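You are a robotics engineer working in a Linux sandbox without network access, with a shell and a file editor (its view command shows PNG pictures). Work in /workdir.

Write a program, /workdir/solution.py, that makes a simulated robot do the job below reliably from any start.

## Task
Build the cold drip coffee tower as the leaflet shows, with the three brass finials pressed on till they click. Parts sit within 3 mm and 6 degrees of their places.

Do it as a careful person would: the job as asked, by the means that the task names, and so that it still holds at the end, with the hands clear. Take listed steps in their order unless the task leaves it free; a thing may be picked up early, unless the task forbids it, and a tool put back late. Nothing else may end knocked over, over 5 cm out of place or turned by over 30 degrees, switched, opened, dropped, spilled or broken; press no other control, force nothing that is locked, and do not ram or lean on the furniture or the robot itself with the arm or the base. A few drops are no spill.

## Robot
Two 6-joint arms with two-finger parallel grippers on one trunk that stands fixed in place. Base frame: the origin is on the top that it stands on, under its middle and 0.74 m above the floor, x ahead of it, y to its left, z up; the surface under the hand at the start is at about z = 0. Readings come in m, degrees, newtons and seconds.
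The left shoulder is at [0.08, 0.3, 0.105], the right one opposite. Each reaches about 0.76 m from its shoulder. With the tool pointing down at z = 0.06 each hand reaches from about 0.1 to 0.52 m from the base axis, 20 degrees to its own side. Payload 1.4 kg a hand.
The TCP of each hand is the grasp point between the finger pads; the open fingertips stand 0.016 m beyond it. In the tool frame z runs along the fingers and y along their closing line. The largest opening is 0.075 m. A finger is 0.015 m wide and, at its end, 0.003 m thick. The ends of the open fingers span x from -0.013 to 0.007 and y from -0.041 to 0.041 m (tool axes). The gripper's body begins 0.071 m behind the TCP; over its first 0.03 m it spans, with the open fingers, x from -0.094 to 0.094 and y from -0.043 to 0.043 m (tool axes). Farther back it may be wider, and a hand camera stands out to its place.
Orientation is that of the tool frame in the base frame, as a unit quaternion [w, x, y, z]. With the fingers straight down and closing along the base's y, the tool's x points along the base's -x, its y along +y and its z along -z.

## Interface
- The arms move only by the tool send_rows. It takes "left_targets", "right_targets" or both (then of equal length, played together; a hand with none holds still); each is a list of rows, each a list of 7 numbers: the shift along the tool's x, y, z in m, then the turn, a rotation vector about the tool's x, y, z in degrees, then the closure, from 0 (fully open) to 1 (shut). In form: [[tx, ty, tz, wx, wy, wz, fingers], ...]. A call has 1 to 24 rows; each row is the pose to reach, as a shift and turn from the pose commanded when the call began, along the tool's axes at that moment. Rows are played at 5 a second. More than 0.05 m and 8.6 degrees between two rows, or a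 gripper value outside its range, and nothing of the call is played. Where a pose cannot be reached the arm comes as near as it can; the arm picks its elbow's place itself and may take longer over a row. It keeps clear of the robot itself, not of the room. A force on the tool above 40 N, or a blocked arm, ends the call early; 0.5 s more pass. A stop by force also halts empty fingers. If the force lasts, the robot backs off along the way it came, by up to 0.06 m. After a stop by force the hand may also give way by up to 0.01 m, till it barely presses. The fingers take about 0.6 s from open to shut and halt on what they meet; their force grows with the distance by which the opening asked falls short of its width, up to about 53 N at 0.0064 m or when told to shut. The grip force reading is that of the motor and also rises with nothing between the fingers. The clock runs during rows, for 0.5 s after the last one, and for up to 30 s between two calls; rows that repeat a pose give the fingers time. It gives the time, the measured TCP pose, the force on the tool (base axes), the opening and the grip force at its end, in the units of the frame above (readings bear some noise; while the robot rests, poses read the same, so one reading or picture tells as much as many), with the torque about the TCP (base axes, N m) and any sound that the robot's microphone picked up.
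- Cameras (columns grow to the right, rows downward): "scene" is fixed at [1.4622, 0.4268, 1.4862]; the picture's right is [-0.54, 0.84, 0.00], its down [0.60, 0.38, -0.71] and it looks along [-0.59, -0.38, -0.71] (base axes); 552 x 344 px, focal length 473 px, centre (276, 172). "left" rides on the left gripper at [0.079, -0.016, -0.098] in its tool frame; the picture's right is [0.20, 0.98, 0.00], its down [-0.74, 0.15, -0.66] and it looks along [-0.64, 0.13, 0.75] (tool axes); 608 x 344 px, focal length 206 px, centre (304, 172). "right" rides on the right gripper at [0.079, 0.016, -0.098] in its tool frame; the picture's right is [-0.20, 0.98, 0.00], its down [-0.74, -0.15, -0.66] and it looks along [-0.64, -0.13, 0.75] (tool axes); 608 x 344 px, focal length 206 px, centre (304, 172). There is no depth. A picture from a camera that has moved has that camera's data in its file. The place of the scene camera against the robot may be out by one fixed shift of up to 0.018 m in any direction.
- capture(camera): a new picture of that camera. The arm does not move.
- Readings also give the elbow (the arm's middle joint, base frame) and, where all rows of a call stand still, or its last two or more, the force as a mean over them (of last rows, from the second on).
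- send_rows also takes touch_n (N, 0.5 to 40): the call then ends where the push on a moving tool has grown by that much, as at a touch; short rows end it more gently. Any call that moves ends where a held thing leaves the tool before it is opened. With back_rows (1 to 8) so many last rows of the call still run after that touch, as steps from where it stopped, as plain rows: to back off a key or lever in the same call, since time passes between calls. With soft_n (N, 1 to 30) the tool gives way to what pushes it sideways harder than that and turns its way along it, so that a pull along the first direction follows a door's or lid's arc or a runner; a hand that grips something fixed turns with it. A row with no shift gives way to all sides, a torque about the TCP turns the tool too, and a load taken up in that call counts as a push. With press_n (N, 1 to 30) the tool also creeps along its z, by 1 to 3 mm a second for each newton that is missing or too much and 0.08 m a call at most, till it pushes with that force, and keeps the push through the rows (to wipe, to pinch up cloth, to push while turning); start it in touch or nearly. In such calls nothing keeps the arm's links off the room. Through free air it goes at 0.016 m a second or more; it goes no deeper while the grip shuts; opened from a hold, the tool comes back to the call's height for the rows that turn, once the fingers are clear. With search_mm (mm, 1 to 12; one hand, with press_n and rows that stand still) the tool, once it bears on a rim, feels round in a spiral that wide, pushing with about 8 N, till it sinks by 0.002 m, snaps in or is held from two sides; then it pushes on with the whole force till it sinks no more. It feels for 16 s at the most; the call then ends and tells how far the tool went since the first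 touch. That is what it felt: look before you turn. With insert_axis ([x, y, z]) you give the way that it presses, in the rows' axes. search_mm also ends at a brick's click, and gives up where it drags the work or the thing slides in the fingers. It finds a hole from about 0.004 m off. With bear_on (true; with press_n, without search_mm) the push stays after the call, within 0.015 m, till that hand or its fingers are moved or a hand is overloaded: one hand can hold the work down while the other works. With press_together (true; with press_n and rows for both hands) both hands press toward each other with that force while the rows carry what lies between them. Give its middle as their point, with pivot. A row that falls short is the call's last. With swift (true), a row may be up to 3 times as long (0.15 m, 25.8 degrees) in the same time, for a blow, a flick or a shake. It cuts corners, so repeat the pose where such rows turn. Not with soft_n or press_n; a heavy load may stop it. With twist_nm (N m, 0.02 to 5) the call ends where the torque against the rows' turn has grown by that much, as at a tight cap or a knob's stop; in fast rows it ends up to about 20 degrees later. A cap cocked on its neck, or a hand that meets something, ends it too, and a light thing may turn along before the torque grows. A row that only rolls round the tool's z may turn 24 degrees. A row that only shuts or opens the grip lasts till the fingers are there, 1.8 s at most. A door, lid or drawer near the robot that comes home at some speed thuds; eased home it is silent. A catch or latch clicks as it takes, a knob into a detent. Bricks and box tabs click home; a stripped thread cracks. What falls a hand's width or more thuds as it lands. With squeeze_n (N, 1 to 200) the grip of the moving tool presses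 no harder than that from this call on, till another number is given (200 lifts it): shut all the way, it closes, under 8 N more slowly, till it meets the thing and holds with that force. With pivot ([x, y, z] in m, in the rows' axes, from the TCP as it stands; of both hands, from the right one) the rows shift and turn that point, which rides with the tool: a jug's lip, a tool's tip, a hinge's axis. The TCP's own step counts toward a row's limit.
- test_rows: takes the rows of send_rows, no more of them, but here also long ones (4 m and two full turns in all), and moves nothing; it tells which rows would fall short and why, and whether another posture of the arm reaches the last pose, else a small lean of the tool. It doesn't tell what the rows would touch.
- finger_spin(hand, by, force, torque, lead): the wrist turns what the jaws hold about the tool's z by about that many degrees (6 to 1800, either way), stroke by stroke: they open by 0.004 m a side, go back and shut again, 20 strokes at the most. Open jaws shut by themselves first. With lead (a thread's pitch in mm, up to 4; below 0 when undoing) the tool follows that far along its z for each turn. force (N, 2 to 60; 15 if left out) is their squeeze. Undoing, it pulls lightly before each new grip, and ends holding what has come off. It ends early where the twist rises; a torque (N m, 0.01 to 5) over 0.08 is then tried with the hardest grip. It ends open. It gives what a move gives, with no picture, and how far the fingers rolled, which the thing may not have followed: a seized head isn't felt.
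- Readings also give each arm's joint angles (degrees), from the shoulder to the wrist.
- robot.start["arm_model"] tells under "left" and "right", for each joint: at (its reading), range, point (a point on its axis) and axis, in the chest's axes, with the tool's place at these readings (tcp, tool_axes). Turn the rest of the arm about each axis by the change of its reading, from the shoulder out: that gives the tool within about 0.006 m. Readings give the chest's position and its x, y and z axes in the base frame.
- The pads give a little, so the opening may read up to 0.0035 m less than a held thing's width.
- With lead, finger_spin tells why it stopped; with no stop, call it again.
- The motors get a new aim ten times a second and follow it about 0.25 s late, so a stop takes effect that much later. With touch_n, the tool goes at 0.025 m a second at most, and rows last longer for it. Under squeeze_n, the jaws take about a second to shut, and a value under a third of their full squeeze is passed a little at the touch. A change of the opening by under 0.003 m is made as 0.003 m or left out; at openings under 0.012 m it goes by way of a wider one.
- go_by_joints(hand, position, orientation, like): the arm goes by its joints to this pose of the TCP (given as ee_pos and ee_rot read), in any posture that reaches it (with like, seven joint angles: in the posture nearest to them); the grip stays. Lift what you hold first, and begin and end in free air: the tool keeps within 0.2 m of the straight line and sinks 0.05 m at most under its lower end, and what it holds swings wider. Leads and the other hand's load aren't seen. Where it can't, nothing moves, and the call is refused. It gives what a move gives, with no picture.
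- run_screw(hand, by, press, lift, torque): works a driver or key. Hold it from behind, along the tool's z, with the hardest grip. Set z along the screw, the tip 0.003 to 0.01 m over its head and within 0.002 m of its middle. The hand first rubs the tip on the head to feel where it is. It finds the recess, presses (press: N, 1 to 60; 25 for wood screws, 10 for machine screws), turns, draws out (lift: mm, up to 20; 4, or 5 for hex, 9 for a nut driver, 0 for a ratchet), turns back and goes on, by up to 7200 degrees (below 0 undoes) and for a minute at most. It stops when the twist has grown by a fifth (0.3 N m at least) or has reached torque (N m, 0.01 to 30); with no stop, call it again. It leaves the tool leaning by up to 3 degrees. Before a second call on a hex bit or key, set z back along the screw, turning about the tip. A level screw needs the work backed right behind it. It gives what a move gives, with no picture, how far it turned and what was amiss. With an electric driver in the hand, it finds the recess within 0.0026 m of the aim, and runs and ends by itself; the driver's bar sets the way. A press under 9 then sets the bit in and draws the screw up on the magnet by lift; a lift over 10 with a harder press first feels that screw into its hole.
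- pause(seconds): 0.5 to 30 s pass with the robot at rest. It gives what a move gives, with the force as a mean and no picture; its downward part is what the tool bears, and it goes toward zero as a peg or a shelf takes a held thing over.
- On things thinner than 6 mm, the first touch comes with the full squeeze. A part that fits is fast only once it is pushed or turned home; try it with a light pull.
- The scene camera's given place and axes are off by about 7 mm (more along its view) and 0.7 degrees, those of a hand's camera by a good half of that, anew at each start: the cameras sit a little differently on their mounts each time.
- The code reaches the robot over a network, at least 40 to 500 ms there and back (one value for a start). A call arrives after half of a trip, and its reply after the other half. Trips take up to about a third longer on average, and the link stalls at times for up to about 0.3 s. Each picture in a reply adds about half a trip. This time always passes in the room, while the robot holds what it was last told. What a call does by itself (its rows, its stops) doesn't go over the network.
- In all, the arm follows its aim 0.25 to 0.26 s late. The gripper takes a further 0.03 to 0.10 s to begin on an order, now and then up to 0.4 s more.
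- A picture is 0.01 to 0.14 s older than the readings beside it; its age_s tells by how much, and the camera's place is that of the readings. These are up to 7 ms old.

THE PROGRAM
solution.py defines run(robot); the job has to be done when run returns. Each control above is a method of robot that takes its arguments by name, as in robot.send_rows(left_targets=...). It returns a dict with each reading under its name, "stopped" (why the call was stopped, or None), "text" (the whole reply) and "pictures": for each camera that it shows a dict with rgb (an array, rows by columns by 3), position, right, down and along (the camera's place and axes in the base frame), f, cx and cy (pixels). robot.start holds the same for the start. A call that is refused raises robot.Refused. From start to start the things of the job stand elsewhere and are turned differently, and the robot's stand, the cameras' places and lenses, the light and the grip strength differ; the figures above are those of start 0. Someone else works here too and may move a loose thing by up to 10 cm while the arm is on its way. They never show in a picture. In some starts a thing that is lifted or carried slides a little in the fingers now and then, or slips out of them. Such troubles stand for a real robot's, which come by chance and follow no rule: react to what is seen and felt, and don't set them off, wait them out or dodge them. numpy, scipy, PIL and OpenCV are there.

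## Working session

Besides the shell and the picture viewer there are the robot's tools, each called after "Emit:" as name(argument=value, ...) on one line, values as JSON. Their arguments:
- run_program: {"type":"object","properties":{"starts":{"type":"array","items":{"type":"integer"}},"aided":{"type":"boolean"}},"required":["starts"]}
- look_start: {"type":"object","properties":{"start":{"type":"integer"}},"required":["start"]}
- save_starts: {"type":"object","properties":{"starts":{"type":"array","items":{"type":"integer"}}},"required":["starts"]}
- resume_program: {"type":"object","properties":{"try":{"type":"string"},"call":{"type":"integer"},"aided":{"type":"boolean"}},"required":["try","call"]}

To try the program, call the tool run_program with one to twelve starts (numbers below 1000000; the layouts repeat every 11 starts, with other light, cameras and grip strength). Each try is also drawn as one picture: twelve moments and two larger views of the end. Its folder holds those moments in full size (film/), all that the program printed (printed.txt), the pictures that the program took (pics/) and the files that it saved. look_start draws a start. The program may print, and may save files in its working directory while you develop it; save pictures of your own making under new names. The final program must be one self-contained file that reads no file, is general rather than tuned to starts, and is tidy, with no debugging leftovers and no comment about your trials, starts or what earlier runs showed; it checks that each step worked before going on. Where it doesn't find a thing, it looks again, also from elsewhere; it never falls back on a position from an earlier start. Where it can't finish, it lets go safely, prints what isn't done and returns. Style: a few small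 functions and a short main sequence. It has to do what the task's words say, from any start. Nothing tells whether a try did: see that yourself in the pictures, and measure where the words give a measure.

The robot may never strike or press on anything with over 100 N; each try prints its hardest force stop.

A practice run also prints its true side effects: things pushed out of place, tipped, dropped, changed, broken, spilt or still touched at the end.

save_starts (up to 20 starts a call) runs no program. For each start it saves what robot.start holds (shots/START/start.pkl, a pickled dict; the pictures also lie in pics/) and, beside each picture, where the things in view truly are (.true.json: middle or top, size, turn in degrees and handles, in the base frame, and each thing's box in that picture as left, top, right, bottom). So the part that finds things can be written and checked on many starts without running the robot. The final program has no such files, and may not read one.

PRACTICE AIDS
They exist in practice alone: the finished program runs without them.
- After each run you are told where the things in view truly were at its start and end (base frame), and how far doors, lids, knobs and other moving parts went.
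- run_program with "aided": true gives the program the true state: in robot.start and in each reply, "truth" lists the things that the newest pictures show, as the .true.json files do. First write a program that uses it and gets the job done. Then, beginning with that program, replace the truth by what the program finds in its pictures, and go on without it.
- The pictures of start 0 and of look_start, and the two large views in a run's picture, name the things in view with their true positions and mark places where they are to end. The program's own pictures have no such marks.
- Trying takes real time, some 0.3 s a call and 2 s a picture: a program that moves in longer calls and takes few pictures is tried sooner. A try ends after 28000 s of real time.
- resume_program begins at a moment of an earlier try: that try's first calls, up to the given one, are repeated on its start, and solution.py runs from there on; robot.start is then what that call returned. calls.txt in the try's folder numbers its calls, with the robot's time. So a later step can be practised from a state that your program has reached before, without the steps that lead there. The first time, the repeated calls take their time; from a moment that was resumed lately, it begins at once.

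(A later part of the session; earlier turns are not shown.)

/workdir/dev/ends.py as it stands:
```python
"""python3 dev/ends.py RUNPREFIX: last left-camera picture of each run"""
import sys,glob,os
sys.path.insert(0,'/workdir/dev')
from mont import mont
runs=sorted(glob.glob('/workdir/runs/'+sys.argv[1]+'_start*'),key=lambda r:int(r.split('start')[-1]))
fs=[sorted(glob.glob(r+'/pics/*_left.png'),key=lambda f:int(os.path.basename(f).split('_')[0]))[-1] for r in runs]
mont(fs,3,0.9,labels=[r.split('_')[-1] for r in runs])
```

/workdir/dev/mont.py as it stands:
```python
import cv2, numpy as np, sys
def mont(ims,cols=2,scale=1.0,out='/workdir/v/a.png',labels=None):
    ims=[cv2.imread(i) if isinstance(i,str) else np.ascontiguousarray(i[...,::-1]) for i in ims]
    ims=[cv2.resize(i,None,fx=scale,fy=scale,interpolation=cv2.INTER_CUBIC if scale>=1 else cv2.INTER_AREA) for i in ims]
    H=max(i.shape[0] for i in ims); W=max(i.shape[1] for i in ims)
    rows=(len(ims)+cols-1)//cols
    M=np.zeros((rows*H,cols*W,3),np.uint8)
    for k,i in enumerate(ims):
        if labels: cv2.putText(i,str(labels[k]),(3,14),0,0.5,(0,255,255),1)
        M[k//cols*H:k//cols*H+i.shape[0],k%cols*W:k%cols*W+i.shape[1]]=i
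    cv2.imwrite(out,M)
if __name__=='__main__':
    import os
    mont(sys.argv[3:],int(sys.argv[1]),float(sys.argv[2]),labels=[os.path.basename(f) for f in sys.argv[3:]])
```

```bash
cd /workdir; for r in 221 232; do grep "STEP needle" -A14 runs/075_start$r/say.txt | cut -c1-170; done; grep "STEP finial 1" -A32 runs/075_start163/say.txt | cut -c1-240; grep "STEP finial 1" -A45 runs/075_start157/say.txt | cut -c1-200
```

```text
[816 1339s 1372r] STEP needle
[818 1348s 1376r] choose needle [84.      1.1758  0.4135] [ 0.1083 -0.6869  0.0033] 1
[822 1358s 1382r] pick [ nan 0.74] [  0.8  -5.4  33.5  -4.2  25.7 -16.6]
[824 1360s 1383r] pick [nan 0.9] [ -0.6   1.9  13.5   5.4  12.4 -10.2]
[826 1362s 1384r] closed 0.0183 [  1.7  -1.1   0.1  -2.6 -10.6   1.6]
[828 1366s 1386r] STOPPED stopped in row 9 (right hand): the arm was blocked; the commanded pose is now the measured one
[828 1366s 1386r] TROUBLE needle stopped in row 9 (right hand): the arm was blocked; the commanded pose is now the measured one 
[831 1370s 1388r] renewed [ 0.1  0.   0.  -0.8  0.   0. ]
[838 1393s 1407r] hover [ nan 0.54 0.95 0.92] [  7.   -6.  125.1] 3.3 sd [1.9 5.3 1.5] lag [ 0.5  0.6 -1.6 -0.1  0.3 -0.3]
[843 1400s 1414r] near [ nan 0.53 0.86 0.89] [ -4.9   1.6 111.1] 0.8 sd [1.  2.8 1.3] lag [ 0.6  0.7 -2.2  1.3  0.6  0.9]
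[847 1409s 1422r] near2 [ nan 0.53 0.73 0.82] [ -4.2   1.3 112.3] 1.2 sd [0.7 1.  0.6] lag [ 0.7  0.5 -1.3  0.8  0.7  0.7]
[852 1414s 1430r] near [ nan 0.47 0.79 0.88] [ -2.4  -0.1 108.2] 0.3 sd [0.9 1.4 0.7] lag [-0.2 -0.6  0.3 -1.1 -0.4 -0.5]
[856 1424s 1442r] near2 [ nan 0.54 0.95 0.81] [  0.4   1.4 109. ] 0.4 sd [0.6 0.7 0.5] lag [-0.2 -0.5  0.3 -1.1 -0.4 -0.3]
[861 1428s 1450r] near [ nan 0.53 0.98 0.77] [ -1.3   1.7 109.2] 0.2 sd [0.7 0.9 0.7] lag [ 0.5  0.5 -1.4  1.2  0.5  0.9]
[865 1438s 1459r] near2 [ nan 0.55 0.91 0.85] [ -0.2   0.3 110.7] 0.9 sd [0.4 0.7 0.5] lag [ 0.5  0.5 -1.4  1.1  0.5  0.9]
[796 1241s 1349r] STEP needle
[798 1249s 1353r] choose needle [84.      1.1796  0.4876] [ 0.1186 -0.6889  0.0038] 2
[802 1260s 1358r] pick [ nan 0.67] [-0.8  1.6 36.8  1.   1.3 11.8]
[804 1261s 1359r] pick [ nan 0.82] [ 1.6  1.3 15.2  3.9  0.7 -4.4]
[807 1264s 1360r] closed 0.0189 [ 0.6 -0.7 -0.5 -0.  -1.7 -1.9]
[809 1269s 1362r] STOPPED stopped in row 9 (right hand): the arm was blocked; the commanded pose is now the measured one
[809 1269s 1362r] TROUBLE needle stopped in row 9 (right hand): the arm was blocked; the commanded pose is now the measured one 
[810 1271s 1364r] STOPPED stopped in row 6 (right hand): the arm was blocked; the commanded pose is now the measured one
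[812 1272s 1364r] renewed [ 0.1  0.   0.  -0.7 -0.1  0.1]
[819 1296s 1380r] hover [ nan 0.54 0.89 0.87] [ 12.5  -1.3 125.4] 4.5 sd [1.4 2.9 0.9] lag [-1.   0.   0.1 -1.  -1.   0.3]
[821 1301s 1383r] resting 3.4 [-0.4 -0.2 -0.5  0.5 -0.2  0.3]
[825 1304s 1387r] near [ nan 0.5  0.87 0.63] [ -6.6   6.6 109. ] 1.2 sd [1.1 2.3 1.2] lag [-0.5 -0.  -0.5 -0.2 -0.2 -0.1]
[828 1310s 1395r] near2 [ nan 0.54 0.82 0.7 ] [-10.2   8.3 108.8] 2.0 sd [0.6 0.8 0.6] lag [-0.6 -0.2 -0.3 -0.2 -0.3 -0.1]
[831 1317s 1399r] resting 8.4 [-0.4 -0.1  0.1 -0.4 -0.1  0.2]
[834 1318s 1403r] slide? [0.54 0.56 0.5  0.56 0.2  0.53 0.15 0.17] 1.9
[515 814s 937r] STEP finial 1
[517 822s 944r] choose finial [55.      1.0474  0.9776] [ 0.2644 -0.7374  0.0211] 1
[521 831s 951r] pick [0.81 0.93] [ 0.8 -2.8 42.7  0.4  8.  -6.9]
[523 833s 953r] pick [0.86 0.93] [-0.7  0.3 17.8 -1.4  3.9  0.4]
[527 837s 956r] closed 0.0203 [ 0.   1.1 -0.6  6.5  1.7 -1.5]
[529 839s 959r] lifted 0.0203 0.78 [ -0.6   0.    0.2  11.9  15.4 -19.3]
[530 841s 962r] STOPPED stopped in row 7 (right hand): the held thing left the tool; the commanded pose is now the measured one
[530 841s 962r] TROUBLE finial 1 the part has slipped out of the fingers 
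[531 843s 964r] TEXT heard: thud, thud, thud, thud
[533 845s 965r] renewed [ 0.   0.  -0.2  0.4  0.   0. ]
[543 860s 991r] find fini:0.41@0.255,-0.624,0.032 L87 fini:0.39@0.272,-0.619,0.010 L87 fini:0.33@0.269,-0.615,0.032 L87 fini:0.32@0.270,-0.620,0.022 L0 fini:0.29@0.263,-0.620,0.000 L0 fini:0.28@0.272,-0.619,0.013 L88* fini:0.27@0.276,-0.651
[575 942s 1131r] find fini:0.42@0.278,-0.620,0.032 L87 fini:0.41@0.278,-0.362,0.035 L87 fini:0.34@0.209,-0.228,0.297 L87 fini:0.33@0.244,-0.322,0.171 L87 fini:0.32@0.257,-0.334,0.035 L87 fini:0.30@0.281,-0.366,0.025 L0 fini:0.30@0.251,-0.32
[577 978s 1141r] find fini:0.48@0.278,-0.620,0.032 L87 fini:0.39@0.252,-0.623,0.032 L87 fini:0.33@0.277,-0.619,0.032 L91* fini:0.27@0.252,-0.623,0.029 L87*
[578 979s 1143r] choose finial [55.      0.4718  0.9847] [ 0.2779 -0.6215  0.0317] 87
[581 984s 1144r] pick [0.5 0.5] [ -5.6 -29.4  -1.6   5.6 -13.4   5.1]
[583 985s 1145r] pick [0.56 0.56] [ -1.2 -11.2  -0.6  -0.5  -1.6   4.1]
[585 988s 1146r] closed 0.0 [-1.  -0.2  1.1 -3.   1.7 -5.8]
[587 990s 1147r] TROUBLE finial 1 the fingers have missed the finial 
[599 1006s 1167r] find fini:0.42@0.095,-0.650,0.022 L0 fini:0.41@0.281,-0.744,0.032 L87 fini:0.40@0.098,-0.648,0.022 L0 fini:0.34@0.274,-0.737,0.021 L1 fini:0.33@0.264,-0.637,0.032 L87 fini:0.30@0.104,-0.639,0.032 L87 fini:0.29@0.237,-0.619
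[631 1092s 1296r] find fini:0.47@0.291,-0.363,0.025 L0 fini:0.47@0.282,-0.369,0.035 L87 fini:0.43@0.176,-0.631,0.010 L87 fini:0.42@0.192,-0.626,0.010 L87 fini:0.42@0.278,-0.363,0.035 L87 fini:0.40@0.088,-0.635,0.032 L87 fini:0.40@0.248,-0.3
[632 1122s 1304r] TROUBLE finial 1 there is no way to hold the finial 
[647 1159s 1341r] find fini:0.39@0.267,-0.344,0.035 L87 fini:0.36@0.259,-0.331,0.025 L0 fini:0.34@0.278,-0.353,0.025 L0 fini:0.33@0.204,-0.224,0.171 L87 fini:0.31@0.263,-0.340,0.035 L87 fini:0.30@0.252,-0.325,0.025 L0 fini:0.30@0.207,-0.228
[677 1238s 1483r] find fini:0.63@0.296,-0.363,0.025 L0 fini:0.37@0.104,-0.639,0.010 L87 fini:0.36@0.079,-0.629,0.022 L0 fini:0.35@0.083,-0.634,0.022 L0 fini:0.35@0.094,-0.629,0.032 L87 fini:0.34@0.276,-0.355,0.025 L0 fini:0.34@0.287,-0.368,
[678 1269s 1492r] TROUBLE finial 1 there is no way to hold the finial 
[692 1300s 1520r] find fini:0.31@0.316,-0.343,0.025 L0 fini:0.30@0.263,-0.334,0.171 L87 fini:0.29@0.301,-0.366,0.025 L0 fini:0.27@0.263,-0.335,0.035 L87 fini:0.26@0.245,-0.306,0.171 L87 fini:0.26@0.328,-0.294,0.035 L87 fini:0.25@0.273,-0.34
[725 1390s 1612r] find fini:0.43@0.091,-0.637,0.032 L87 fini:0.40@0.240,-0.621,0.010 L87 fini:0.40@0.163,-0.635,0.010 L87 fini:0.34@0.097,-0.646,0.022 L0 fini:0.34@0.297,-0.365,0.025 L0 fini:0.33@0.204,-0.626,0.010 L87 fini:0.31@0.259,-0.61
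[727 1425s 1622r] find fini:0.41@0.090,-0.638,0.032 L87 fini:0.34@0.094,-0.661,0.032 L87 fini:0.15@0.091,-0.637,0.029 L86* fini:0.07@0.094,-0.662,0.031 L90*
[727 1425s 1622r] TROUBLE finial 1 the finial is not to be found 
[742 1463s 1646r] find fini:0.36@0.220,-0.285,0.025 L0 fini:0.34@0.305,-0.368,0.035 L87 fini:0.30@0.227,-0.290,0.035 L87 fini:0.30@0.234,-0.301,0.025 L0 fini:0.28@0.281,-0.354,0.035 L87 fini:0.27@0.327,-0.315,0.025 L0 fini:0.26@0.309,-0.358
[775 1549s 1740r] find fini:0.53@0.292,-0.363,0.025 L0 fini:0.44@0.219,-0.222,0.297 L87 fini:0.39@0.259,-0.614,0.010 L87 fini:0.36@0.264,-0.618,0.000 L0 fini:0.35@0.099,-0.627,0.022 L0 fini:0.31@0.179,-0.619,0.022 L0 fini:0.29@0.168,-0.624,
[776 1580s 1751r] TROUBLE finial 1 there is no way to hold the finial 
[791 1618s 1779r] find fini:0.38@0.273,-0.352,0.035 L87 fini:0.30@0.289,-0.364,0.025 L0 fini:0.29@0.286,-0.357,0.025 L0 fini:0.29@0.266,-0.344,0.170 L87 fini:0.26@0.273,-0.343,0.161 L0 fini:0.26@0.290,-0.369,0.035 L87 fini:0.25@0.273,-0.344
[822 1705s 1862r] find fini:0.50@0.092,-0.638,0.032 L87 fini:0.48@0.092,-0.635,0.032 L87 fini:0.42@0.291,-0.371,0.035 L87 fini:0.39@0.274,-0.355,0.035 L87 fini:0.39@0.298,-0.361,0.025 L0 fini:0.39@0.221,-0.317,0.287 L0 fini:0.38@0.245,-0.62
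[585 949s 1072r] STEP finial 1
[586 956s 1077r] choose finial [48.      1.0434  0.9946] [ 0.3123 -0.7084  0.0218] 1
[589 963s 1081r] pick [1.   0.97] [-2.5 -2.2 43.9  7.7 15.8 16.2]
[591 965s 1083r] pick [1.   0.95] [ 0.4 -0.2 14.5 -7.4 -3.8 -9.3]
[594 969s 1085r] closed 0.0202 [-0.3 -0.2  0.2 -0.9  0.3  0.9]
[596 970s 1087r] lifted 0.0202 0.77 [ 0.1 -0.3  0.9  3.9  4.1 -5.1]
[601 984s 1099r] hover [0.93 0.81 0.98 0.73] [-0.6  0.7 31.5] 0.5 sd [0.8 0.5 0.2] lag [ 0.3  0.  -0.5  0.1  0.4  0.2]
[606 989s 1105r] near [0.9  0.72 0.94 0.86] [ 0.9  0.4 14. ] 0.7 sd [0.4 0.3 0.1] lag [ 0.2  0.1 -0.5 -0.5  0.3  0.1]
[611 992s 1107r] near [0.94 0.72 0.92 0.69] [-0.6  0.2 13.3] 0.5 sd [0.3 0.2 0.1] lag [ 0.6  0.2 -0.6 -0.   0.5  0.5]
[614 995s 1113r] down [0.71 0.62 0.52 0.54] [2.5 2.1 9.5] 1.8 sd [0.4 0.3 0.2] lag [ 0.2  0.1  0.9  0.7 -0.2  0.1]
[624 1011s 1128r] near [0.9  0.61 0.93 0.5 ] [-0.4  0.8 13. ] 0.1 sd [0.5 0.3 0.2] lag [ 0.   0.1 -0.6 -0.1 -0.1  0. ]
[629 1015s 1132r] near [0.92 0.69 0.91 0.7 ] [-2.4 -1.2 13.2] 0.3 sd [0.5 0.3 0.2] lag [ 0.2  0.1 -0.4 -0.4  0.   0.2]
[634 1019s 1137r] near [0.93 0.87 0.89 0.7 ] [-0.3 -1.6 14.4] 0.2 sd [0.5 0.3 0.1] lag [ 0.3 -0.1  0.  -0.6  0.   0.1]
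[637 1022s 1141r] down [0.71 0.43 0.48 0.7 ] [1.5 0.9 8.7] 2.7 sd [0.6 0.4 0.2] lag [ 0.3  0.1  0.9  0.7 -0.2  0. ]
[644 1028s 1147r] slide? [0.44 0.51 0.47 0.49 0.29 0.18 0.04 0.09] 3.6
[644 1028s 1147r] near [0.91 0.59 0.84 0.7 ] [ 0.8 -2.7 13.3] 4.4 sd [0.7 0.3 0.2] lag [ 0.3  0.2 -0.5 -0.1  0.2  0.5]
[648 1032s 1151r] near [0.91 0.7  0.89 0.6 ] [ 1.2 -0.1 14.6] 1.5 sd [0.6 0.3 0.1] lag [ 0.4  0.  -0.3 -0.5  0.5  0.1]
[653 1036s 1154r] near [0.91 0.5  0.85 0.7 ] [ 0.3 -1.1 13.7] 0.4 sd [0.5 0.3 0.1] lag [ 0.6  0.1 -0.7  0.1  0.7  0.3]
[656 1039s 1158r] down [0.73 0.68 0.65 0.7 ] [ 1.4 -0.3  8.5] 2.7 sd [0.6 0.4 0.2] lag [0.5 0.5 0.2 1.3 0.5 0.4]
[664 1046s 1165r] near [0.9  0.6  0.67 0.6 ] [ 0.6 -0.  13.5] 0.1 sd [0.5 0.3 0.1] lag [ 0.4 -0.1 -0.4 -0.3  0.3  0.1]
[668 1050s 1168r] near [0.94 0.59 0.76 0.5 ] [-0.5 -0.6 13.6] 0.2 sd [0.5 0.3 0.1] lag [ 0.3  0.1 -0.2 -0.5  0.3  0.3]
[673 1053s 1172r] near [0.9 0.5 0.9 0.7] [-1.  -0.4 13.5] 0.6 sd [0.5 0.3 0.1] lag [ 0.5 -0.3  0.1 -0.4  0.5  0.4]
[676 1056s 1176r] down [0.72 0.56 0.58 0.7 ] [1.7 2.1 9.2] 2.9 sd [0.6 0.4 0.2] lag [ 0.2  0.2  0.6  1.  -0.1  0.4]
[683 1063s 1185r] near [0.87 0.52 0.77 0.5 ] [-0.9  0.8 13.5] 0.2 sd [0.5 0.3 0.2] lag [ 0.6 -0.  -0.6  0.1  0.7  0.5]
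[688 1067s 1188r] near [0.88 0.57 0.84 0.6 ] [-2.9  0.1 14.1] 0.3 sd [0.5 0.3 0.2] lag [ 0.4 -0.1 -0.2 -0.7  0.2  0.2]
[691 1069s 1191r] near [0.84 0.54 0.92 0.6 ] [-3.6 -1.1 13.9] 0.4 sd [0.5 0.4 0.2] lag [ 0.2 -0.2 -0.2 -0.7  0.3  0.4]
[694 1072s 1196r] down [0.68 0.73 0.71 0.7 ] [-1.2  0.7  9.4] 2.9 sd [0.6 0.4 0.2] lag [0.4 0.4 0.4 1.1 0.3 0.6]
[702 1079s 1205r] near [0.86 0.64 0.77 0.6 ] [-1.9 -2.7 13.2] 0.1 sd [0.5 0.4 0.2] lag [ 0.6 -0.3  0.2 -0.7  0.6  0.1]
[705 1081s 1209r] near [0.87 0.63 0.85 0.7 ] [-3.5 -3.4 13.6] 0.2 sd [0.5 0.4 0.2] lag [ 0.7 -0.1 -0.2 -0.1  1.   0.5]
[708 1085s 1214r] down [0.69 0.74 0.47 0.5 ] [-1.2 -0.8  8.9] 3.5 sd [0.6 0.4 0.2] lag [ 0.4  0.7  0.3  1.7 -0.1  0.1]
[714 1090s 1222r] near [0.79 0.63 0.76 0.6 ] [ 1.2 -3.4 13.8] 0.5 sd [0.6 0.3 0.2] lag [ 0.3 -0.2 -0.1 -0.4  0.2  0. ]
[719 1094s 1227r] near [0.91 0.72 0.81 0.7 ] [-2.4 -2.6 15.4] 0.2 sd [0.5 0.4 0.1] lag [ 0.5 -0.  -0.3 -0.4  0.3  0.3]
[722 1097s 1230r] near [0.91 0.68 0.86 0.7 ] [-1.6 -3.9 14. ] 0.2 sd [0.5 0.3 0.1] lag [ 0.2  0.  -0.4 -0.2 -0.1  0.1]
[725 1100s 1235r] down [0.7  0.54 0.7  0.7 ] [ 0.3 -2.1  8.8] 2.6 sd [0.6 0.4 0.2] lag [0.4 0.6 0.2 1.3 0.3 0.3]
[733 1107s 1243r] near [0.87 0.57 0.72 0.6 ] [ 3.9 -0.8 14.6] 0.2 sd [0.6 0.4 0.2] lag [ 0.7 -0.1 -0.7  0.1  0.3  0.3]
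[738 1111s 1246r] near [0.84 0.61 0.87 0.6 ] [ 0.6 -0.5 13.4] 0.3 sd [0.5 0.3 0.1] lag [ 0.7  0.1 -0.2 -0.5  0.6  0.6]
[741 1114s 1252r] down [0.71 0.64 0.54 0.7 ] [1.6 1.4 8.8] 2.7 sd [0.6 0.4 0.2] lag [0.6 0.1 0.7 1.2 0.5 0.3]
[749 1122s 1261r] near [0.9  0.64 0.56 0.4 ] [ 0.5  2.8 13.2] 0.3 sd [0.6 0.4 0.2] lag [ 0.5 -0.  -0.6  0.1  0.4  0.6]
[754 1126s 1267r] near [0.87 0.6  0.74 0.6 ] [-0.3  0.3 16.4] 0.2 sd [0.6 0.4 0.1] lag [ 0.6 -0.1 -0.2 -0.3  0.2  0.2]
[759 1130s 1270r] near [0.92 0.62 0.87 0.7 ] [-2.4  0.9 14.7] 0.3 sd [0.5 0.3 0.1] lag [ 0.6  0.2 -0.5 -0.3  0.5  0.2]
[762 1133s 1276r] down [0.76 0.5  0.55 0.7 ] [0.6 2.9 8.8] 2.6 sd [0.6 0.4 0.2] lag [0.5 0.2 0.9 0.8 0.2 0.3]
[769 1140s 1285r] near [0.92 0.59 0.56 0.4 ] [-3.1  1.1 15.3] 0.2 sd [0.6 0.4 0.2] lag [ 0.5  0.1 -0.5 -0.1  0.2  0.3]
[774 1144s 1290r] near [0.9  0.68 0.79 0.6 ] [-3.   0.7 14.5] 0.2 sd [0.6 0.4 0.2] lag [ 0.4  0.1 -0.5 -0.1  0.2  0.3]
[779 1148s 1296r] near [0.89 0.72 0.86 0.6 ] [-4.9 -0.6 15.3] 0.7 sd [0.5 0.4 0.2] lag [ 0.  -0.1 -0.4 -0.3 -0.1 -0. ]
[782 1151s 1301r] down [0.68 0.64 0.77 0.5 ] [-3.4  0.1  9.6] 2.7 sd [0.6 0.4 0.2] lag [0.4 0.5 0.3 1.  0.2 0.4]
[789 1158s 1307r] near [0.87 0.52 0.83 0.6 ] [-2.6 -2.9 13.9] 0.1 sd [0.5 0.4 0.2] lag [ 0.6 -0.  -0.4 -0.2  0.6  0.5]
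```

```bash
cd /workdir; ls; ls runs | tail -30; diff <(cat /tmp/final17.py | md5sum) <(md5sum < solution.py); wc -l src/* solution.py
```

```text
__pycache__
dev
pics
runs
say.txt
shots
solution.py
src
start0
v
073_start139
073_start140
073_start141
073_start142
073_start166
073_start188
074_start143
074_start145
074_start146
074_start147
074_start148
074_start149
074_start150
074_start151
074_start152
074_start153
074_start199
074_start210
075_start154
075_start156
075_start157
075_start158
075_start159
075_start161
075_start162
075_start163
075_start199
075_start210
075_start221
075_start232
1c1
< 8e7437d942a55681393c33491fbfe88a  -
---
> 209b9a2058ccfff3eacd327e84fd7326  -
   154 src/p1_frames.py
   174 src/p2_shapes.py
   221 src/p3_belief.py
   221 src/p4_vision.py
   216 src/p5_scene.py
   151 src/p6_motion.py
   260 src/p7_finding.py
   501 src/p8_skills.py
   179 src/p9_main.py
  2164 solution.py
  4241 total
```

```bash
cd /workdir; cat src/p8*
```

```text
# ---------------------------------------------------------------- picking

# In millimetres: the grasp's offset from the part's axis, the height of the fingertips on the part,
# the width held and the opening to come and go with; then the tool's tilts to choose from, and how far
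# the pads keep back so that a finger in a round hole bears on both its edges.
Grip = collections.namedtuple('Grip', 'offset tips width opening tilts back', defaults=[0])
GRIPS = {
    'base': Grip(-51.6, 19.5, 19, 36, (0, 10)),
    'drip dish': Grip(40, 6.5, 1.5, 22, (10, 20, 0)),
    'carafe': Grip(0, 77, 46, 70, (20, 30, 10)),
    'funnel': Grip(0, 10, 52, 75, (20, 10, 30, 0)),
    'pale post': Grip(0, 100, 18, 38, (25, 32, 40, 50)),
    'shelf': Grip(-37.2, 2, 35.5, 49, (25, 30, 35, 40, 43), 2.2),
    'coffee cylinder': Grip(0, 70, 56, 75, (35, 45, 55)),
    'filter': Grip(0, 50, 12, 24, (36, 40, 44)),
    'spreader': Grip(0, 7, 56, 75, (35, 40, 45)),
    'dark post': Grip(0, 70, 18, 38, (35, 42, 50, 60)),
    'finial': Grip(0, 5, 23.5, 38, (55, 52, 48)),
    'globe': Grip(0, 84, 48, 72, (58, 54, 64)),
    'lid': Grip(0, 7, 54, 75, (52, 50, 47)),
    'needle': Grip(0, 106, 20, 38, (87, 89)),
}
PAD = 0.009  # from the TCP to the middle of the pads
SLIDE = np.r_[0.0025, 0, 0.0025, 0, 0.06, 0]  # the spread of a slide, in the tool's axes
LIFT = 0.015  # how far the hand and its load keep over a part as they come and go


def grasp(kind, side, tilt):
    """The tool's frame in the part's."""
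    grip = GRIPS[kind]
    height = (grip.tips + 7 * np.cos(np.radians(tilt)) + 6.3 * np.sin(np.radians(tilt))) * MM
    return shift(grip.offset * MM, -np.sign(side) * grip.back * MM, height) @ pointing(side, tilt) @ shift(z=-PAD)


def holds(kind, pose):
    """The holds to choose from on a part that stands or lies in this pose, the handiest first.

    The needle may also be taken deep between the fingers, which brings the wrist closer to the tower.
    On a fallen part the last ones have the hand the other way round, or on a finial's two ends,
    and serve only to lay it down better.
    """
    grip, sides = GRIPS[kind], (90, -90)[:1 + bool(GRIPS[kind].offset)]
    if lean(pose) < 30:
        deep = [shift(z=MM) @ grasp(kind, 90, 84) @ shift(z=PAD)] * (kind == 'needle')
        return [grasp(kind, side, tilt) for tilt in (*grip.tilts, 15, 2) for side in sides] + deep
    ends = [shift(*SHAPES[kind].middle) @ turn('x', side) @ shift(z=-PAD) for side in (90, -90) if kind == 'finial']
    found = [grasp(kind, side, tilt) @ turn('z', roll) for side in sides
             for roll, tilts in ((0, (55, 62, 70, 80, 85, 90)), (180, (90, 130, 140))) for tilt in tilts]
    return [hold @ shift(z=-0.002) for hold in found + ends]


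def clearance(kind, pose):
    """How far the open fingers must rise to be clear of a part in this pose."""
    return (carry(pose, SHAPES[kind].corners) - carry(pose, [[0, 0, GRIPS[kind].tips * MM]]))[:, 2].max() + 0.004


def open_space(scene, arm, kind, *touched):
    """The room as an arm meets it with its fingers opened for a part."""
    return Space(scene, arm, touched, [(jaws(GRIPS[kind].opening * MM), np.eye(4))])


def hover_height(kind):
    """How far a part keeps over its seat's mouth until it is seen not to have slid askew."""
    return LIFT + 0.005 + SHAPES[kind].high @ [0.25, 0, 0.08]


def easiest(space, kind, pose, hold, depth=0.01, mouth=None):
    """How easily a part in this pose is reached with this hold, there and straight above, and in which spin.

    Up to the depth the tool should keep its tilt, and its camera should see the mouth, if there is one.
    """
    heights = np.array([0, depth + 0.004, max(depth + hover_height(kind), clearance(kind, pose) + LIFT)])
    upright = shift(z=heights) @ (pose @ spins(kind))[:, None] @ hold
    tools = space.arm.relieved(upright, upright)
    tipped = np.degrees(norm((tools - upright)[:, 1, :3, 2], axis=1))
    strain = np.nan_to_num(norm((space.arm.reach(tools[:, 0])[:, 4:] - [90, 0]) / 90, axis=1))
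    ease = np.minimum(space.ease(tools), 1.2 - tipped / 5) * (1 - 0.1 * strain)
    if mouth is not None:
        cameras = space.arm.camera_at(tools[:, 1])
        for number in np.flatnonzero(ease > 0):
            seen = (off_centre(cameras[number, None], mouth)[0] < 1.1
                    and space.open_view(cameras[number, :3, 3], mouth, 0.01, space.touched))
            ease[number] *= 1 if seen else 0.7
    return ease.max(), spins(kind)[ease.argmax()]


def easiest_at(scene, seat, hold):
    space = open_space(scene, scene.arms['right'], seat.kind, seat.holder)
    ease, spin = easiest(space, seat.kind, seat.pose, hold, seat.depth, seat.mouth)
    return ease * (abs(hold[2, 1]) < 0.7), spin


def takings(scene, arm, parts, seat):
    """The ways for an arm to take one of the parts, each with its merit, which is small unless it suits the seat."""
    first = seat.kind == 'shelf' and min(parts, key=lambda part: norm(part.pose[:2, 3] - SHOULDER))
    for rank, hold in enumerate(holds(seat.kind, parts[0].pose)):
        placing = easiest_at(scene, seat, hold)[0] if arm.hand == 'right' else 0
        for part in parts:
            picking, spin = easiest(open_space(scene, arm, part.kind, part, part.parent), part.kind, part.pose, hold)
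            ease = min(1.5 * picking, placing) * (1 - 0.04 * rank / (1 + bool(GRIPS[part.kind].offset)))
            if picking > 0:
                yield max(ease, 0) + 0.05 * picking + (part is first and ease > 0.3), arm, part, spin, hold, 180 - lean(hold), picking, placing


def choose(scene, parts, seat):
    """Settles which arm works, and returns the part to take and the hold on it."""
    options = [*takings(scene, scene.arms['right'], parts, seat)]
    if all(option[0] < 0.045 for option in options):
        options += takings(scene, scene.arms['left'], parts, seat)
    if not options:
        parts[0].root.lose()
        raise Trouble(f'there is no way to hold the {seat.kind}')
    _, scene.worker, part, spin, hold, *info = max(options, key=lambda option: option[0])
    say('choose', seat.kind, np.array(info), part.pose[:3, 3], round(lean(part.pose)), *['LEFT'] * (scene.worker.hand == 'left'))
    part.rest = part.rest @ spin
    return part, hold


def follow_slide(scene, views, part):
    """Tries whether the held part has clearly slid along the jaws' faces, and raises if that has tipped it."""
    before, trials = scene.belief.mean[part.slot].copy(), []
    weights = np.sqrt([len(view.contour(part)[0]) + 1 for view in views])
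    for angle in (None, 0, -9, 9, -18, 18, -27, 27):
        with scene.belief.trial():
            if angle is not None:
                scene.belief.mean[part.slot][4] += np.radians(angle)
                part.loosen(SLIDE)
            shares = np.nan_to_num([view.fit(part, need=0.3) for view in views], nan=0.5)
            twist = scene.belief.mean[part.slot] - before
        tipped = abs(twist[4]) > np.radians(7)
        handicap = (1 + tipped) * (angle is not None) / norm(weights)
        trials.append((np.average(shares, weights=weights) - handicap, twist, tipped))
        if angle is None and shares.min() > 0.68:
            break
    merit, twist, tipped = max(trials, key=lambda trial: trial[0])
    say('slide?', np.round([trial[0] for trial in trials], 2), np.degrees(twist[4]).round(1)) if merit > trials[0][0] or tipped else None
    if merit > 0.35 and (tipped or merit > trials[0][0]):
        scene.belief.mean[part.slot] += twist
        part.loosen(SLIDE)
        if tipped:
            raise Trouble(f'the {part.kind} has slid in the fingers')


def observe(scene, thing, arms=(), need=0.45, part=None):
    """Takes pictures and fits a thing, then the part in or just out of the hand, then whatever else is near.

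    The plainest piece of what the thing is built into goes first, so that the rest is sought close by. The working
    hand's camera judges the part's distance poorly, so that is left to the other as far as it looks from the side.
    Returns the best share found of the outline of each thing in sight.
    """
    worker, views, shares = scene.worker, [look(scene, arm) for arm in arms or [scene.worker]], {}
    near = [other for other in scene.things
            if other.known and other is not part and norm(other.pose[:3, 3] - thing.pose[:3, 3]) < 0.22]
    pile, leaders = [other for other in near if other.root is thing.root], {}

    def fit(view, other, need):
        share = view.fit(other, need)
        if share >= shares.get(other, 0):
            shares[other] = share
        DEV.setdefault('shares', {})[view.arm.hand, other] = share  # DEV

    for view in views:
        view.fit(view.arm.fingers)
        leaders[view] = max(pile, key=lambda other: (view.contour(other)[3] != GLASS).sum())
        for other in dict.fromkeys([leaders[view], thing]):
            fit(view, other, need if other in (thing, thing.root) else 0.55)
        if view.arm is not worker:
            view.fit(worker.fingers, need=0.6)
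    if worker.load and len(views) > 1:
        follow_slide(scene, views, worker.load)
    for view in views:
        if part:
            own, other = (unit(part.middle - arm.camera.pose[:3, 3]) for arm in (worker, view.arm))
            part.loosen_along(0.002 * own * (1 - (own @ other) ** 2) * (len(view.contour(part)[0]) >= 5))
            fit(view, part, 0.35)
        for other in near:
            if other not in (leaders[view], thing):
                fit(view, other, 0.65)
    return shares


def take_hold(scene, part, hold):
    """Brings the open fingers down round a part, checking on the way that it is there, and shuts them."""
    arm, grip, top = scene.worker, GRIPS[part.kind], clearance(part.kind, part.pose)
    above = shift(z=top + LIFT) @ part.pose @ hold
    set_jaws(scene, arm, grip.opening * MM)
    travel(scene, arm, arm.reach(arm.relieved(above, above)))
    part.root.loosen(spread(5, 0, 0, 2.5) if part.root.kind == 'rack' else spread(2, 0, 0, 1))
    sure = 0.3 if scene.failures > 3 else 0.4 if part.hints or part.root.hints or part.kind == 'needle' else 0.52
    for heights, need in (((top + LIFT, top / 2 + 0.003), sure), ((top / 2, 0), 0.25)):
        part.loosen(spread(1.5 if part.root is part else 0.7, 0, 0, 0))
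        shares = observe(scene, part, need=max(need, 0.4))
        say('pick', np.round([shares.get(part.root, np.nan), shares.get(part, np.nan)], 2), (to_twist(inv(part.pose) @ arm.pose @ inv(hold)) * 1000).round(1))
        if shares.get(part, 1) < need or part.root.kind == 'rack' and shares.get(part.root, 1) < 0.35:
            (part if part.built or shares.get(part.root, 0) > 0.5 else part.root).lose()
            raise Trouble(f'the {part.kind} is not where it was')
        for height, within in zip(heights, (0.005, 0.0012 + heights[1] / 4)):
            rest = settle(scene, arm, arm.fingers, shift(z=height) @ part.pose @ hold, within)
            if rest > within + 0.006:
                raise Trouble(f'the hand does not get to the {part.kind}')
    if rest > within:
        push(scene, arm, part.middle, np.zeros(3))
    set_jaws(scene, arm, 0)
    say('closed', arm.opening, (to_twist(inv(part.pose) @ arm.pose @ inv(hold)) * 1000).round(1))
    if abs(arm.opening - grip.width * MM) > min(0.005, grip.width * MM * 0.3 + 0.0025) or arm.opening < 0.0008:
        let_go(scene, part)
        part.lose()
        raise Trouble(f'the fingers have missed the {part.kind}')


def let_go(scene, part):
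    """Opens the fingers and lifts them clear of the part."""
    arm = scene.worker
    arm.load = None
    set_jaws(scene, arm, GRIPS[part.kind].opening * MM)
    settle(scene, arm, arm.fingers, shift(z=clearance(part.kind, part.pose) + LIFT) @ arm.pose, 0.004, 0.006)


def withdraw(scene):
    """Lifts the working hand straight up until its load, or else its fingers, are clear of everything."""
    arm, rises = scene.worker, np.arange(0.01, 0.125, 0.004)
    thing = arm.load or arm.fingers
    clear = scene.gap(thing, shift(z=rises) @ thing.pose) > 0.008
    goal = shift(z=rises[clear.argmax()] + 0.01) @ arm.pose
    glide(scene, arm, arm.relieved(goal, goal), 0.004)


def draw_out(scene, needle):
    """Rights the needle in its narrow hole and lifts it. While it binds and holds the hand back, rocks it."""
    arm, (x, y, z) = scene.worker, needle.pose[:3, 3]
    upright = turn('z', np.degrees(np.arctan2(needle.pose[1, 0], needle.pose[0, 0])))
    settle(scene, arm, needle, shift(x, y, z) @ upright, 0.001)
    glide(scene, arm, shift(z=0.035) @ arm.pose, 0.004)
    for heading in range(0, 420, 60):
        say('rise', round(1000 * (needle.pose[2, 3] - z), 1), round(lean(needle.pose), 1), arm.reply['right_ft_force'])
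        if needle.pose[2, 3] > z + 0.02:
            return
        rocked = shift(x, y, needle.pose[2, 3]) @ turn('z', heading) @ turn('x', 3.5) @ turn('z', -heading) @ upright
        glide(scene, arm, rocked @ inv(needle.pose) @ arm.pose, 0.003)
    settle(scene, arm, needle, shift(x, y, z) @ upright, 0.002)
    let_go(scene, needle)
    needle.lose()
    raise Trouble('the needle does not come out of its hole')


def pick(scene, part, hold):
    """Lifts a part. The jaws centre it between them and leave it as it is along their faces."""
    arm, pad = scene.worker, shift(z=PAD)
    take_hold(scene, part, hold)
    off = to_twist(inv(arm.pose @ pad) @ part.pose @ hold @ pad) * [1, 0, 1, 0, 1, 0]
    arm.load, arm.width, part.hints = part, arm.opening, [part.pose]
    pivot = arm.pose @ pad
    part.put(arm.fingers, pivot @ from_twist(off) @ inv(hold @ pad), spread(1.5, 1.5, 1.5, 1.5), pivot)
    if part.kind == 'needle' and lean(part.pose) < 15:
        draw_out(scene, part)
    withdraw(scene)
    shares = observe(scene, part)
    say('lifted', arm.opening, round(shares.get(part, -1), 2), (scene.belief.mean[part.slot] * 1000).round(1))


def free_place(scene, part, seat):
    """A free place to lay the held part, where it lay or among the others; if possible one that suits its seat."""
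    space, builder = (open_space(scene, arm, part.kind) for arm in (scene.worker, scene.arms['right']))
    hold, options = inv(part.pose) @ scene.worker.pose, []
    spots = np.r_[RANDOM.dirichlet([0.5] * 3, 300)[:, None] @ RANDOM.choice(scene.ground, (300, 3)),
                  RANDOM.normal(part.hints[0][:2, 3], 0.005, (60, 1, 2))][:, 0]
    for rest in rests(part.kind):
        wanted = [other for other in holds(part.kind, rest)
                  if seat.holder.known and easiest_at(scene, seat, other)[0] > 0.1]
        poses = shift(*spots.T) @ turn('z', RANDOM.uniform(0, 360, len(spots))) @ rest
        gaps = np.minimum(scene.gap(part, poses), RANDOM.uniform(0.025, 0.026, len(spots)))
        for number in np.argsort(-gaps)[:min(200 // len(rests(part.kind)), sum(gaps > 0.008))]:
            ease, spin = easiest(space, part.kind, shift(z=0.006) @ poses[number], hold)
            if ease > 0.2:
                onward = max([easiest(builder, part.kind, poses[number], other)[0] for other in wanted], default=0)
                options.append((min(ease, 0.7) + 2 * np.clip(onward, 0, 0.9) + 20 * gaps[number] - lean(rest) / 360,
                                poses[number] @ spin))
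    if not options:
        raise Trouble(f'there is no place to lay the {part.kind}')
    say('free place', len(options), max(options, key=lambda option: option[0])[0])
    return max(options, key=lambda option: option[0])[1]


def set_down(scene, seat):
    """Lays the held part on a free place on the table."""
    arm, part = scene.worker, scene.worker.load
    pose = free_place(scene, part, seat)
    above = shift(z=hover_height(part.kind)) @ pose
    travel(scene, arm, arm.reach(arm.relieved(above @ inv(part.pose) @ arm.pose, above)))
    observe(scene, part)
    settle(scene, arm, part, shift(z=0.006) @ pose, 0.003)
    glide(scene, arm, shift(z=-0.011) @ arm.pose, 0.003)
    push(scene, arm, part.middle, np.zeros(3))
    part.put(scene.belief, pose, spread(6, 0, 0, 5), shift(*part.middle))
    let_go(scene, part)
    shares = observe(scene, part)
    say('laid', shares.get(part), part.pose[:3, 3], lean(part.pose))


# ---------------------------------------------------------------- placing

PECKS = [0, 0, *(0.0016 * np.exp(2j * np.pi * np.arange(5) / 5)), *(0.003 * np.exp(2j * np.pi * np.arange(0.5, 6) / 6))]


def misfit(part, seat):
    """The part's foot in the seat's frame."""
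    return (inv(seat.pose) @ part.pose)[:3, 3]


def watch(scene, part, seat, spin, across):
    """Brings the left camera, if it can, to where it sees the seat's mouth and is out of the right arm's way."""
    arm, watcher, expected = scene.worker, scene.arms['left'], []
    if watcher.opening > 0.02:
        set_jaws(scene, watcher, 0.012)
    for height in (0, max(clearance(part.kind, seat.pose) + LIFT, seat.depth + hover_height(part.kind))):
        tool = shift(z=height) @ seat.pose @ spin @ inv(part.pose) @ arm.pose
        real = arm.physical(arm.reach(arm.relieved(tool, tool)))
        expected += arm.bodies(real, [(jaws(GRIPS[part.kind].opening * MM), np.eye(4))])[1:]
    space, distance = Space(scene, watcher, expected=expected), min(0.14 + part.shape.radius, 0.19)
    with contextlib.suppress(Unreachable):
        posture = viewpoint(space, seat.mouth, distance, 28, across, part.shape.high[0] + 0.01, [part, seat.holder])
        travel(scene, watcher, posture)


def inspect(scene, part, seat, tag=''):
    """Looks at a part and its holder with both hands' cameras."""
    DEV['shares'] = {}  # DEV
    shares, right = observe(scene, seat.holder, scene.arms.values(), part=part), scene.worker
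    rel = adjoint(inv(shift(*seat.mouth))) @ (part.jacobian - seat.holder.jacobian)
    say(tag, np.round([DEV['shares'].get((h, t), np.nan) for h in MIRROR for t in (seat.holder, part)], 2), (misfit(part, seat) * 1000).round(1), round(lean(inv(seat.pose) @ part.pose), 1), 'sd', (1000 * np.sqrt(np.diag(rel @ scene.belief.cov @ rel.T))[:3]).round(1), 'lag', (right.command - right.joints).round(1))
    return shares


def doubt(part, seat):
    """The level direction in which the part's foot is least surely known against its seat, times that spread."""
    effect = (adjoint(inv(shift(*part.pose[:3, 3]))) @ (part.jacobian - seat.holder.jacobian))[:2]
    variance, axes = np.linalg.eigh(effect @ part.belief.cov @ effect.T)
    return axes[:, 1] * np.sqrt(variance[1])


def check_bearers(scene, part, seat, shares):
    """Raises unless all that is to bear the part has been seen. What is gone from the tower is to be built anew."""
    holder = seat.holder
    borne = [thing for thing in scene.things if thing.built and thing.parent is holder]
    gone = [post for post in borne if part.kind == 'shelf' and 'post' in post.kind and shares.get(post, 1) < 0.25]
    if shares.get(holder, 0) < 0.35 + 0.12 * holder.unseen:
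        holder.loosen(spread(2, 1, 1, 1))
        if max([share for thing, share in shares.items() if thing.built], default=1) < 0.45:
            holder.root.lose()
        elif not borne and holder is not holder.root:
            holder.unseen += 1
        if holder.unseen < 2 or not holder.known:
            raise Trouble(f'the {holder.kind} is not where it was')
        gone = [holder]
    if gone:
        set_down(scene, seat)
        for thing in gone:
            thing.built, thing.unseen = None, 0
            thing.lose()
        raise Trouble(f'a {gone[0].kind} is gone from the tower')
    holder.unseen = 0


def hover(scene, part, seat, spin):
    """Carries the part over its seat and measures both afresh, since either may have shifted on the way."""
    arm, above = scene.worker, seat.pose @ shift(z=seat.depth + hover_height(part.kind)) @ spin
    travel(scene, arm, arm.reach(arm.relieved(above @ inv(part.pose) @ arm.pose, above)))
    watch(scene, part, seat, spin, seat.mouth - arm.camera.pose[:3, 3])
    part.loosen(spread(2.5, 2.5, 2, 2))
    part.loosen_along(0.004 * part.pose[:3, 2] * ('post' in part.kind))
    for thing in scene.things:
        if thing.built and thing.known:
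            thing.loosen(spread(0.3, 0.1, 0.1, 0.2))
    check_bearers(scene, part, seat, inspect(scene, part, seat, 'hover'))


def lower(scene, part, seat, aim):
    """Lowers the part into its seat, a deep one in stages, which are repeated if need be once it is well inside.

    Returns whether it got there.
    """
    arm = scene.worker
    for height in [*np.arange(seat.depth - 0.011, 0.01, -0.03), 0]:
        for _ in range(3 if height < seat.depth - 0.03 else 1):
            goal = seat.pose @ shift(z=height - 0.0015) @ aim
            glide(scene, arm, arm.relieved(goal @ inv(part.pose) @ arm.pose, goal), 0.003)
            part.loosen(spread(0.5, 0.5, 0.5, 0.5))
            seat.holder.loosen(spread(1.5 if seat.holder.kind == 'carafe' else 0.3, 0, 0, 0))
            inspect(scene, part, seat, 'down')
            if seat.holds(part, height):
                break
        else:
            return False
    return True


def insert(scene, part, seat, spin):
    """Lines the part up over its seat and lowers it; where it lands on the rim, tries again a little to one side."""
    arm, drift = scene.worker, np.zeros(2)
    for attempt, peck in enumerate(PECKS):
        aim = shift(*np.array([peck.real, peck.imag]) - drift) @ spin
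        if attempt == 1:
            watch(scene, part, seat, spin, seat.mouth - scene.arms['left'].camera.pose[:3, 3])
        for within in (0.0009, 0.0009, 0.0025, 0.0025, 0.004):
            settle(scene, arm, part, seat.pose @ shift(z=seat.depth + 0.004) @ aim, 0.0008)
            shares = inspect(scene, part, seat, 'near')
            if norm(doubt(part, seat)) > 0.0011:
                watch(scene, part, seat, spin, doubt(part, seat))
                shares = inspect(scene, part, seat, 'near2')
            if norm(misfit(part, seat)[:2] - aim[:2, 3]) < within or shares.get(part, 1) < 0.3:
                break
        if shares.get(part, 1) < 0.3:
            break
        start = misfit(part, seat)[:2]
        if lower(scene, part, seat, aim):
            return
        drift += (np.clip(misfit(part, seat)[:2] - start, -0.003, 0.003) - drift) / 2
        push(scene, arm, part.pose[:3, 3], np.zeros(3))
        settle(scene, arm, part, shift(z=0.005) @ part.pose, 0.002)
    withdraw(scene)
    set_down(scene, seat)
    part.lose()
    raise Trouble(f'the {part.kind} does not go in')


def centre(scene, part, seat):
    """Shifts the carafe, which has play in its dish, onto the tower's axis: by its neck or by the funnel in it."""
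    arm, stack = scene.worker, [part] + [seat.holder] * (part.kind == 'funnel')
    for _ in range(6):
        off = seat.holder.root.pose[:2, 3] - np.mean([thing.pose[:2, 3] for thing in stack], axis=0)
        say('centre', (off * 1000).round(1))
        if norm(off) < 0.001:
            break
        glide(scene, arm, shift(*off) @ arm.pose)
        stack[-1].loosen(spread(1, 0, 0.3, 0))
        inspect(scene, part, seat, 'centred')


def release(scene, part, seat):
    """Lets go of a part in its seat and makes sure that it stays down and upright."""
    part.put(seat.holder, seat.pose, spread(1.2, 2, 1.5, 1))
    let_go(scene, part)
    if inspect(scene, part, seat, 'after').get(part, 0) < 0.45:
        part.lose()
    if not part.known or not seat.holds(part, 0.001) or lean(part.pose) > 5:
        raise Trouble(f'the {part.kind} is not in its place')
    if part.kind != 'finial':
        scene.belief.measure(np.eye(len(scene.belief.mean))[part.slot][2:5] * [[1], [0.06], [0.06]],
                             -scene.belief.mean[part.slot][2:5] * [1, 0.06, 0.06], 0.0005)


def place(scene, part, seat):
    """Puts the held part in its seat. If the hold does not allow it, lays it down to be taken anew."""
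    ease, spin = easiest_at(scene, seat, inv(part.pose) @ scene.worker.pose)
    if ease <= 0 or scene.worker.hand == 'left':
        set_down(scene, seat)
        raise Trouble(f'the {part.kind} needs another hold')
    hover(scene, part, seat, spin)
    insert(scene, part, seat, spin)
    if part.kind in ('carafe', 'funnel'):
        centre(scene, part, seat)
    release(scene, part, seat)


def pressing_hold(scene, part):
    """The hold on a seated finial that leaves the wrist the most room to press."""
    arm, space, options = scene.worker, open_space(scene, scene.worker, part.kind, part, part.parent), []
    for tilt, spin in itertools.product(range(50, 76, 5), turn('z', np.arange(0, 360, 5))):
        tool = part.pose @ spin @ grasp(part.kind, 0, tilt)
        joints = arm.reach(tool)
        if arm.headroom(joints).min() > 5:
            give = yielding(arm, joints, part.pose[:3, 3], [0, 0, -1])[3]
            force = (LIMITS[1, 3] - arm.reading_for(joints)[3]) / give
            ease = space.ease(np.array([[tool, shift(z=clearance(part.kind, part.pose) + LIFT) @ tool]]))[0]
            if ease > 0:
                merit = min(force / 24, 1) + 0.4 * min(ease, 0.7) - 0.001 * (tilt + abs(joints[4] - 90))
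                options.append((merit, inv(part.pose) @ tool, tilt, force, ease))
    if not options:
        raise Trouble('there is no way to press the finial')
    say('pressing', np.array(max(options, key=lambda option: option[0])[2:]))
    return max(options, key=lambda option: option[0])[1]


def press_home(scene, part):
    """Takes a seated finial anew and presses it straight down, harder and harder, until it clicks."""
    arm, clicks = scene.worker, scene.clicks
    if not part.known:
        raise Trouble('the finial is not on its post')
    take_hold(scene, part, pressing_hold(scene, part))
    for force in (5, 10, 14, 17, 20, 23, 26):
        reply = push(scene, arm, part.pose[:3, 3], [0, 0, -force])
        say('press', force, reply['right_ft_force'], (arm.pose[:3, 3] * 1000).round(1), arm.command.round(1), (arm.command - arm.joints).round(1))
        if scene.clicks > clicks:
            break
    for force in (force / 2, 2, 0):
        push(scene, arm, part.pose[:3, 3], [0, 0, -force])
    let_go(scene, part)
    if scene.clicks == clicks:
        raise Trouble('the finial has not clicked')
```

```bash
cd /workdir; OMP_NUM_THREADS=1 python3 dev/ends.py 075 2>&1 | tail -3; grep -n "finial" runs/075_start157/say.txt | head -30
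```

```text
211:[585 949s 1072r] STEP finial 1
212:[586 956s 1077r] choose finial [48.      1.0434  0.9946] [ 0.3123 -0.7084  0.0218] 1
266:[828 1195s 1443r] TROUBLE finial 1 no free way for the arm 
281:[867 1283s 1500r] STEP finial 2
282:[869 1290s 1502r] choose finial [55.      1.0781  1.0233] [ 0.3608 -0.7127  0.0218] 0
302:[925 1367s 1559r] STEP finial 3
303:[927 1375s 1561r] choose finial [48.      0.4767  0.9972] [ 0.2624 -0.7081  0.022 ] 1
```

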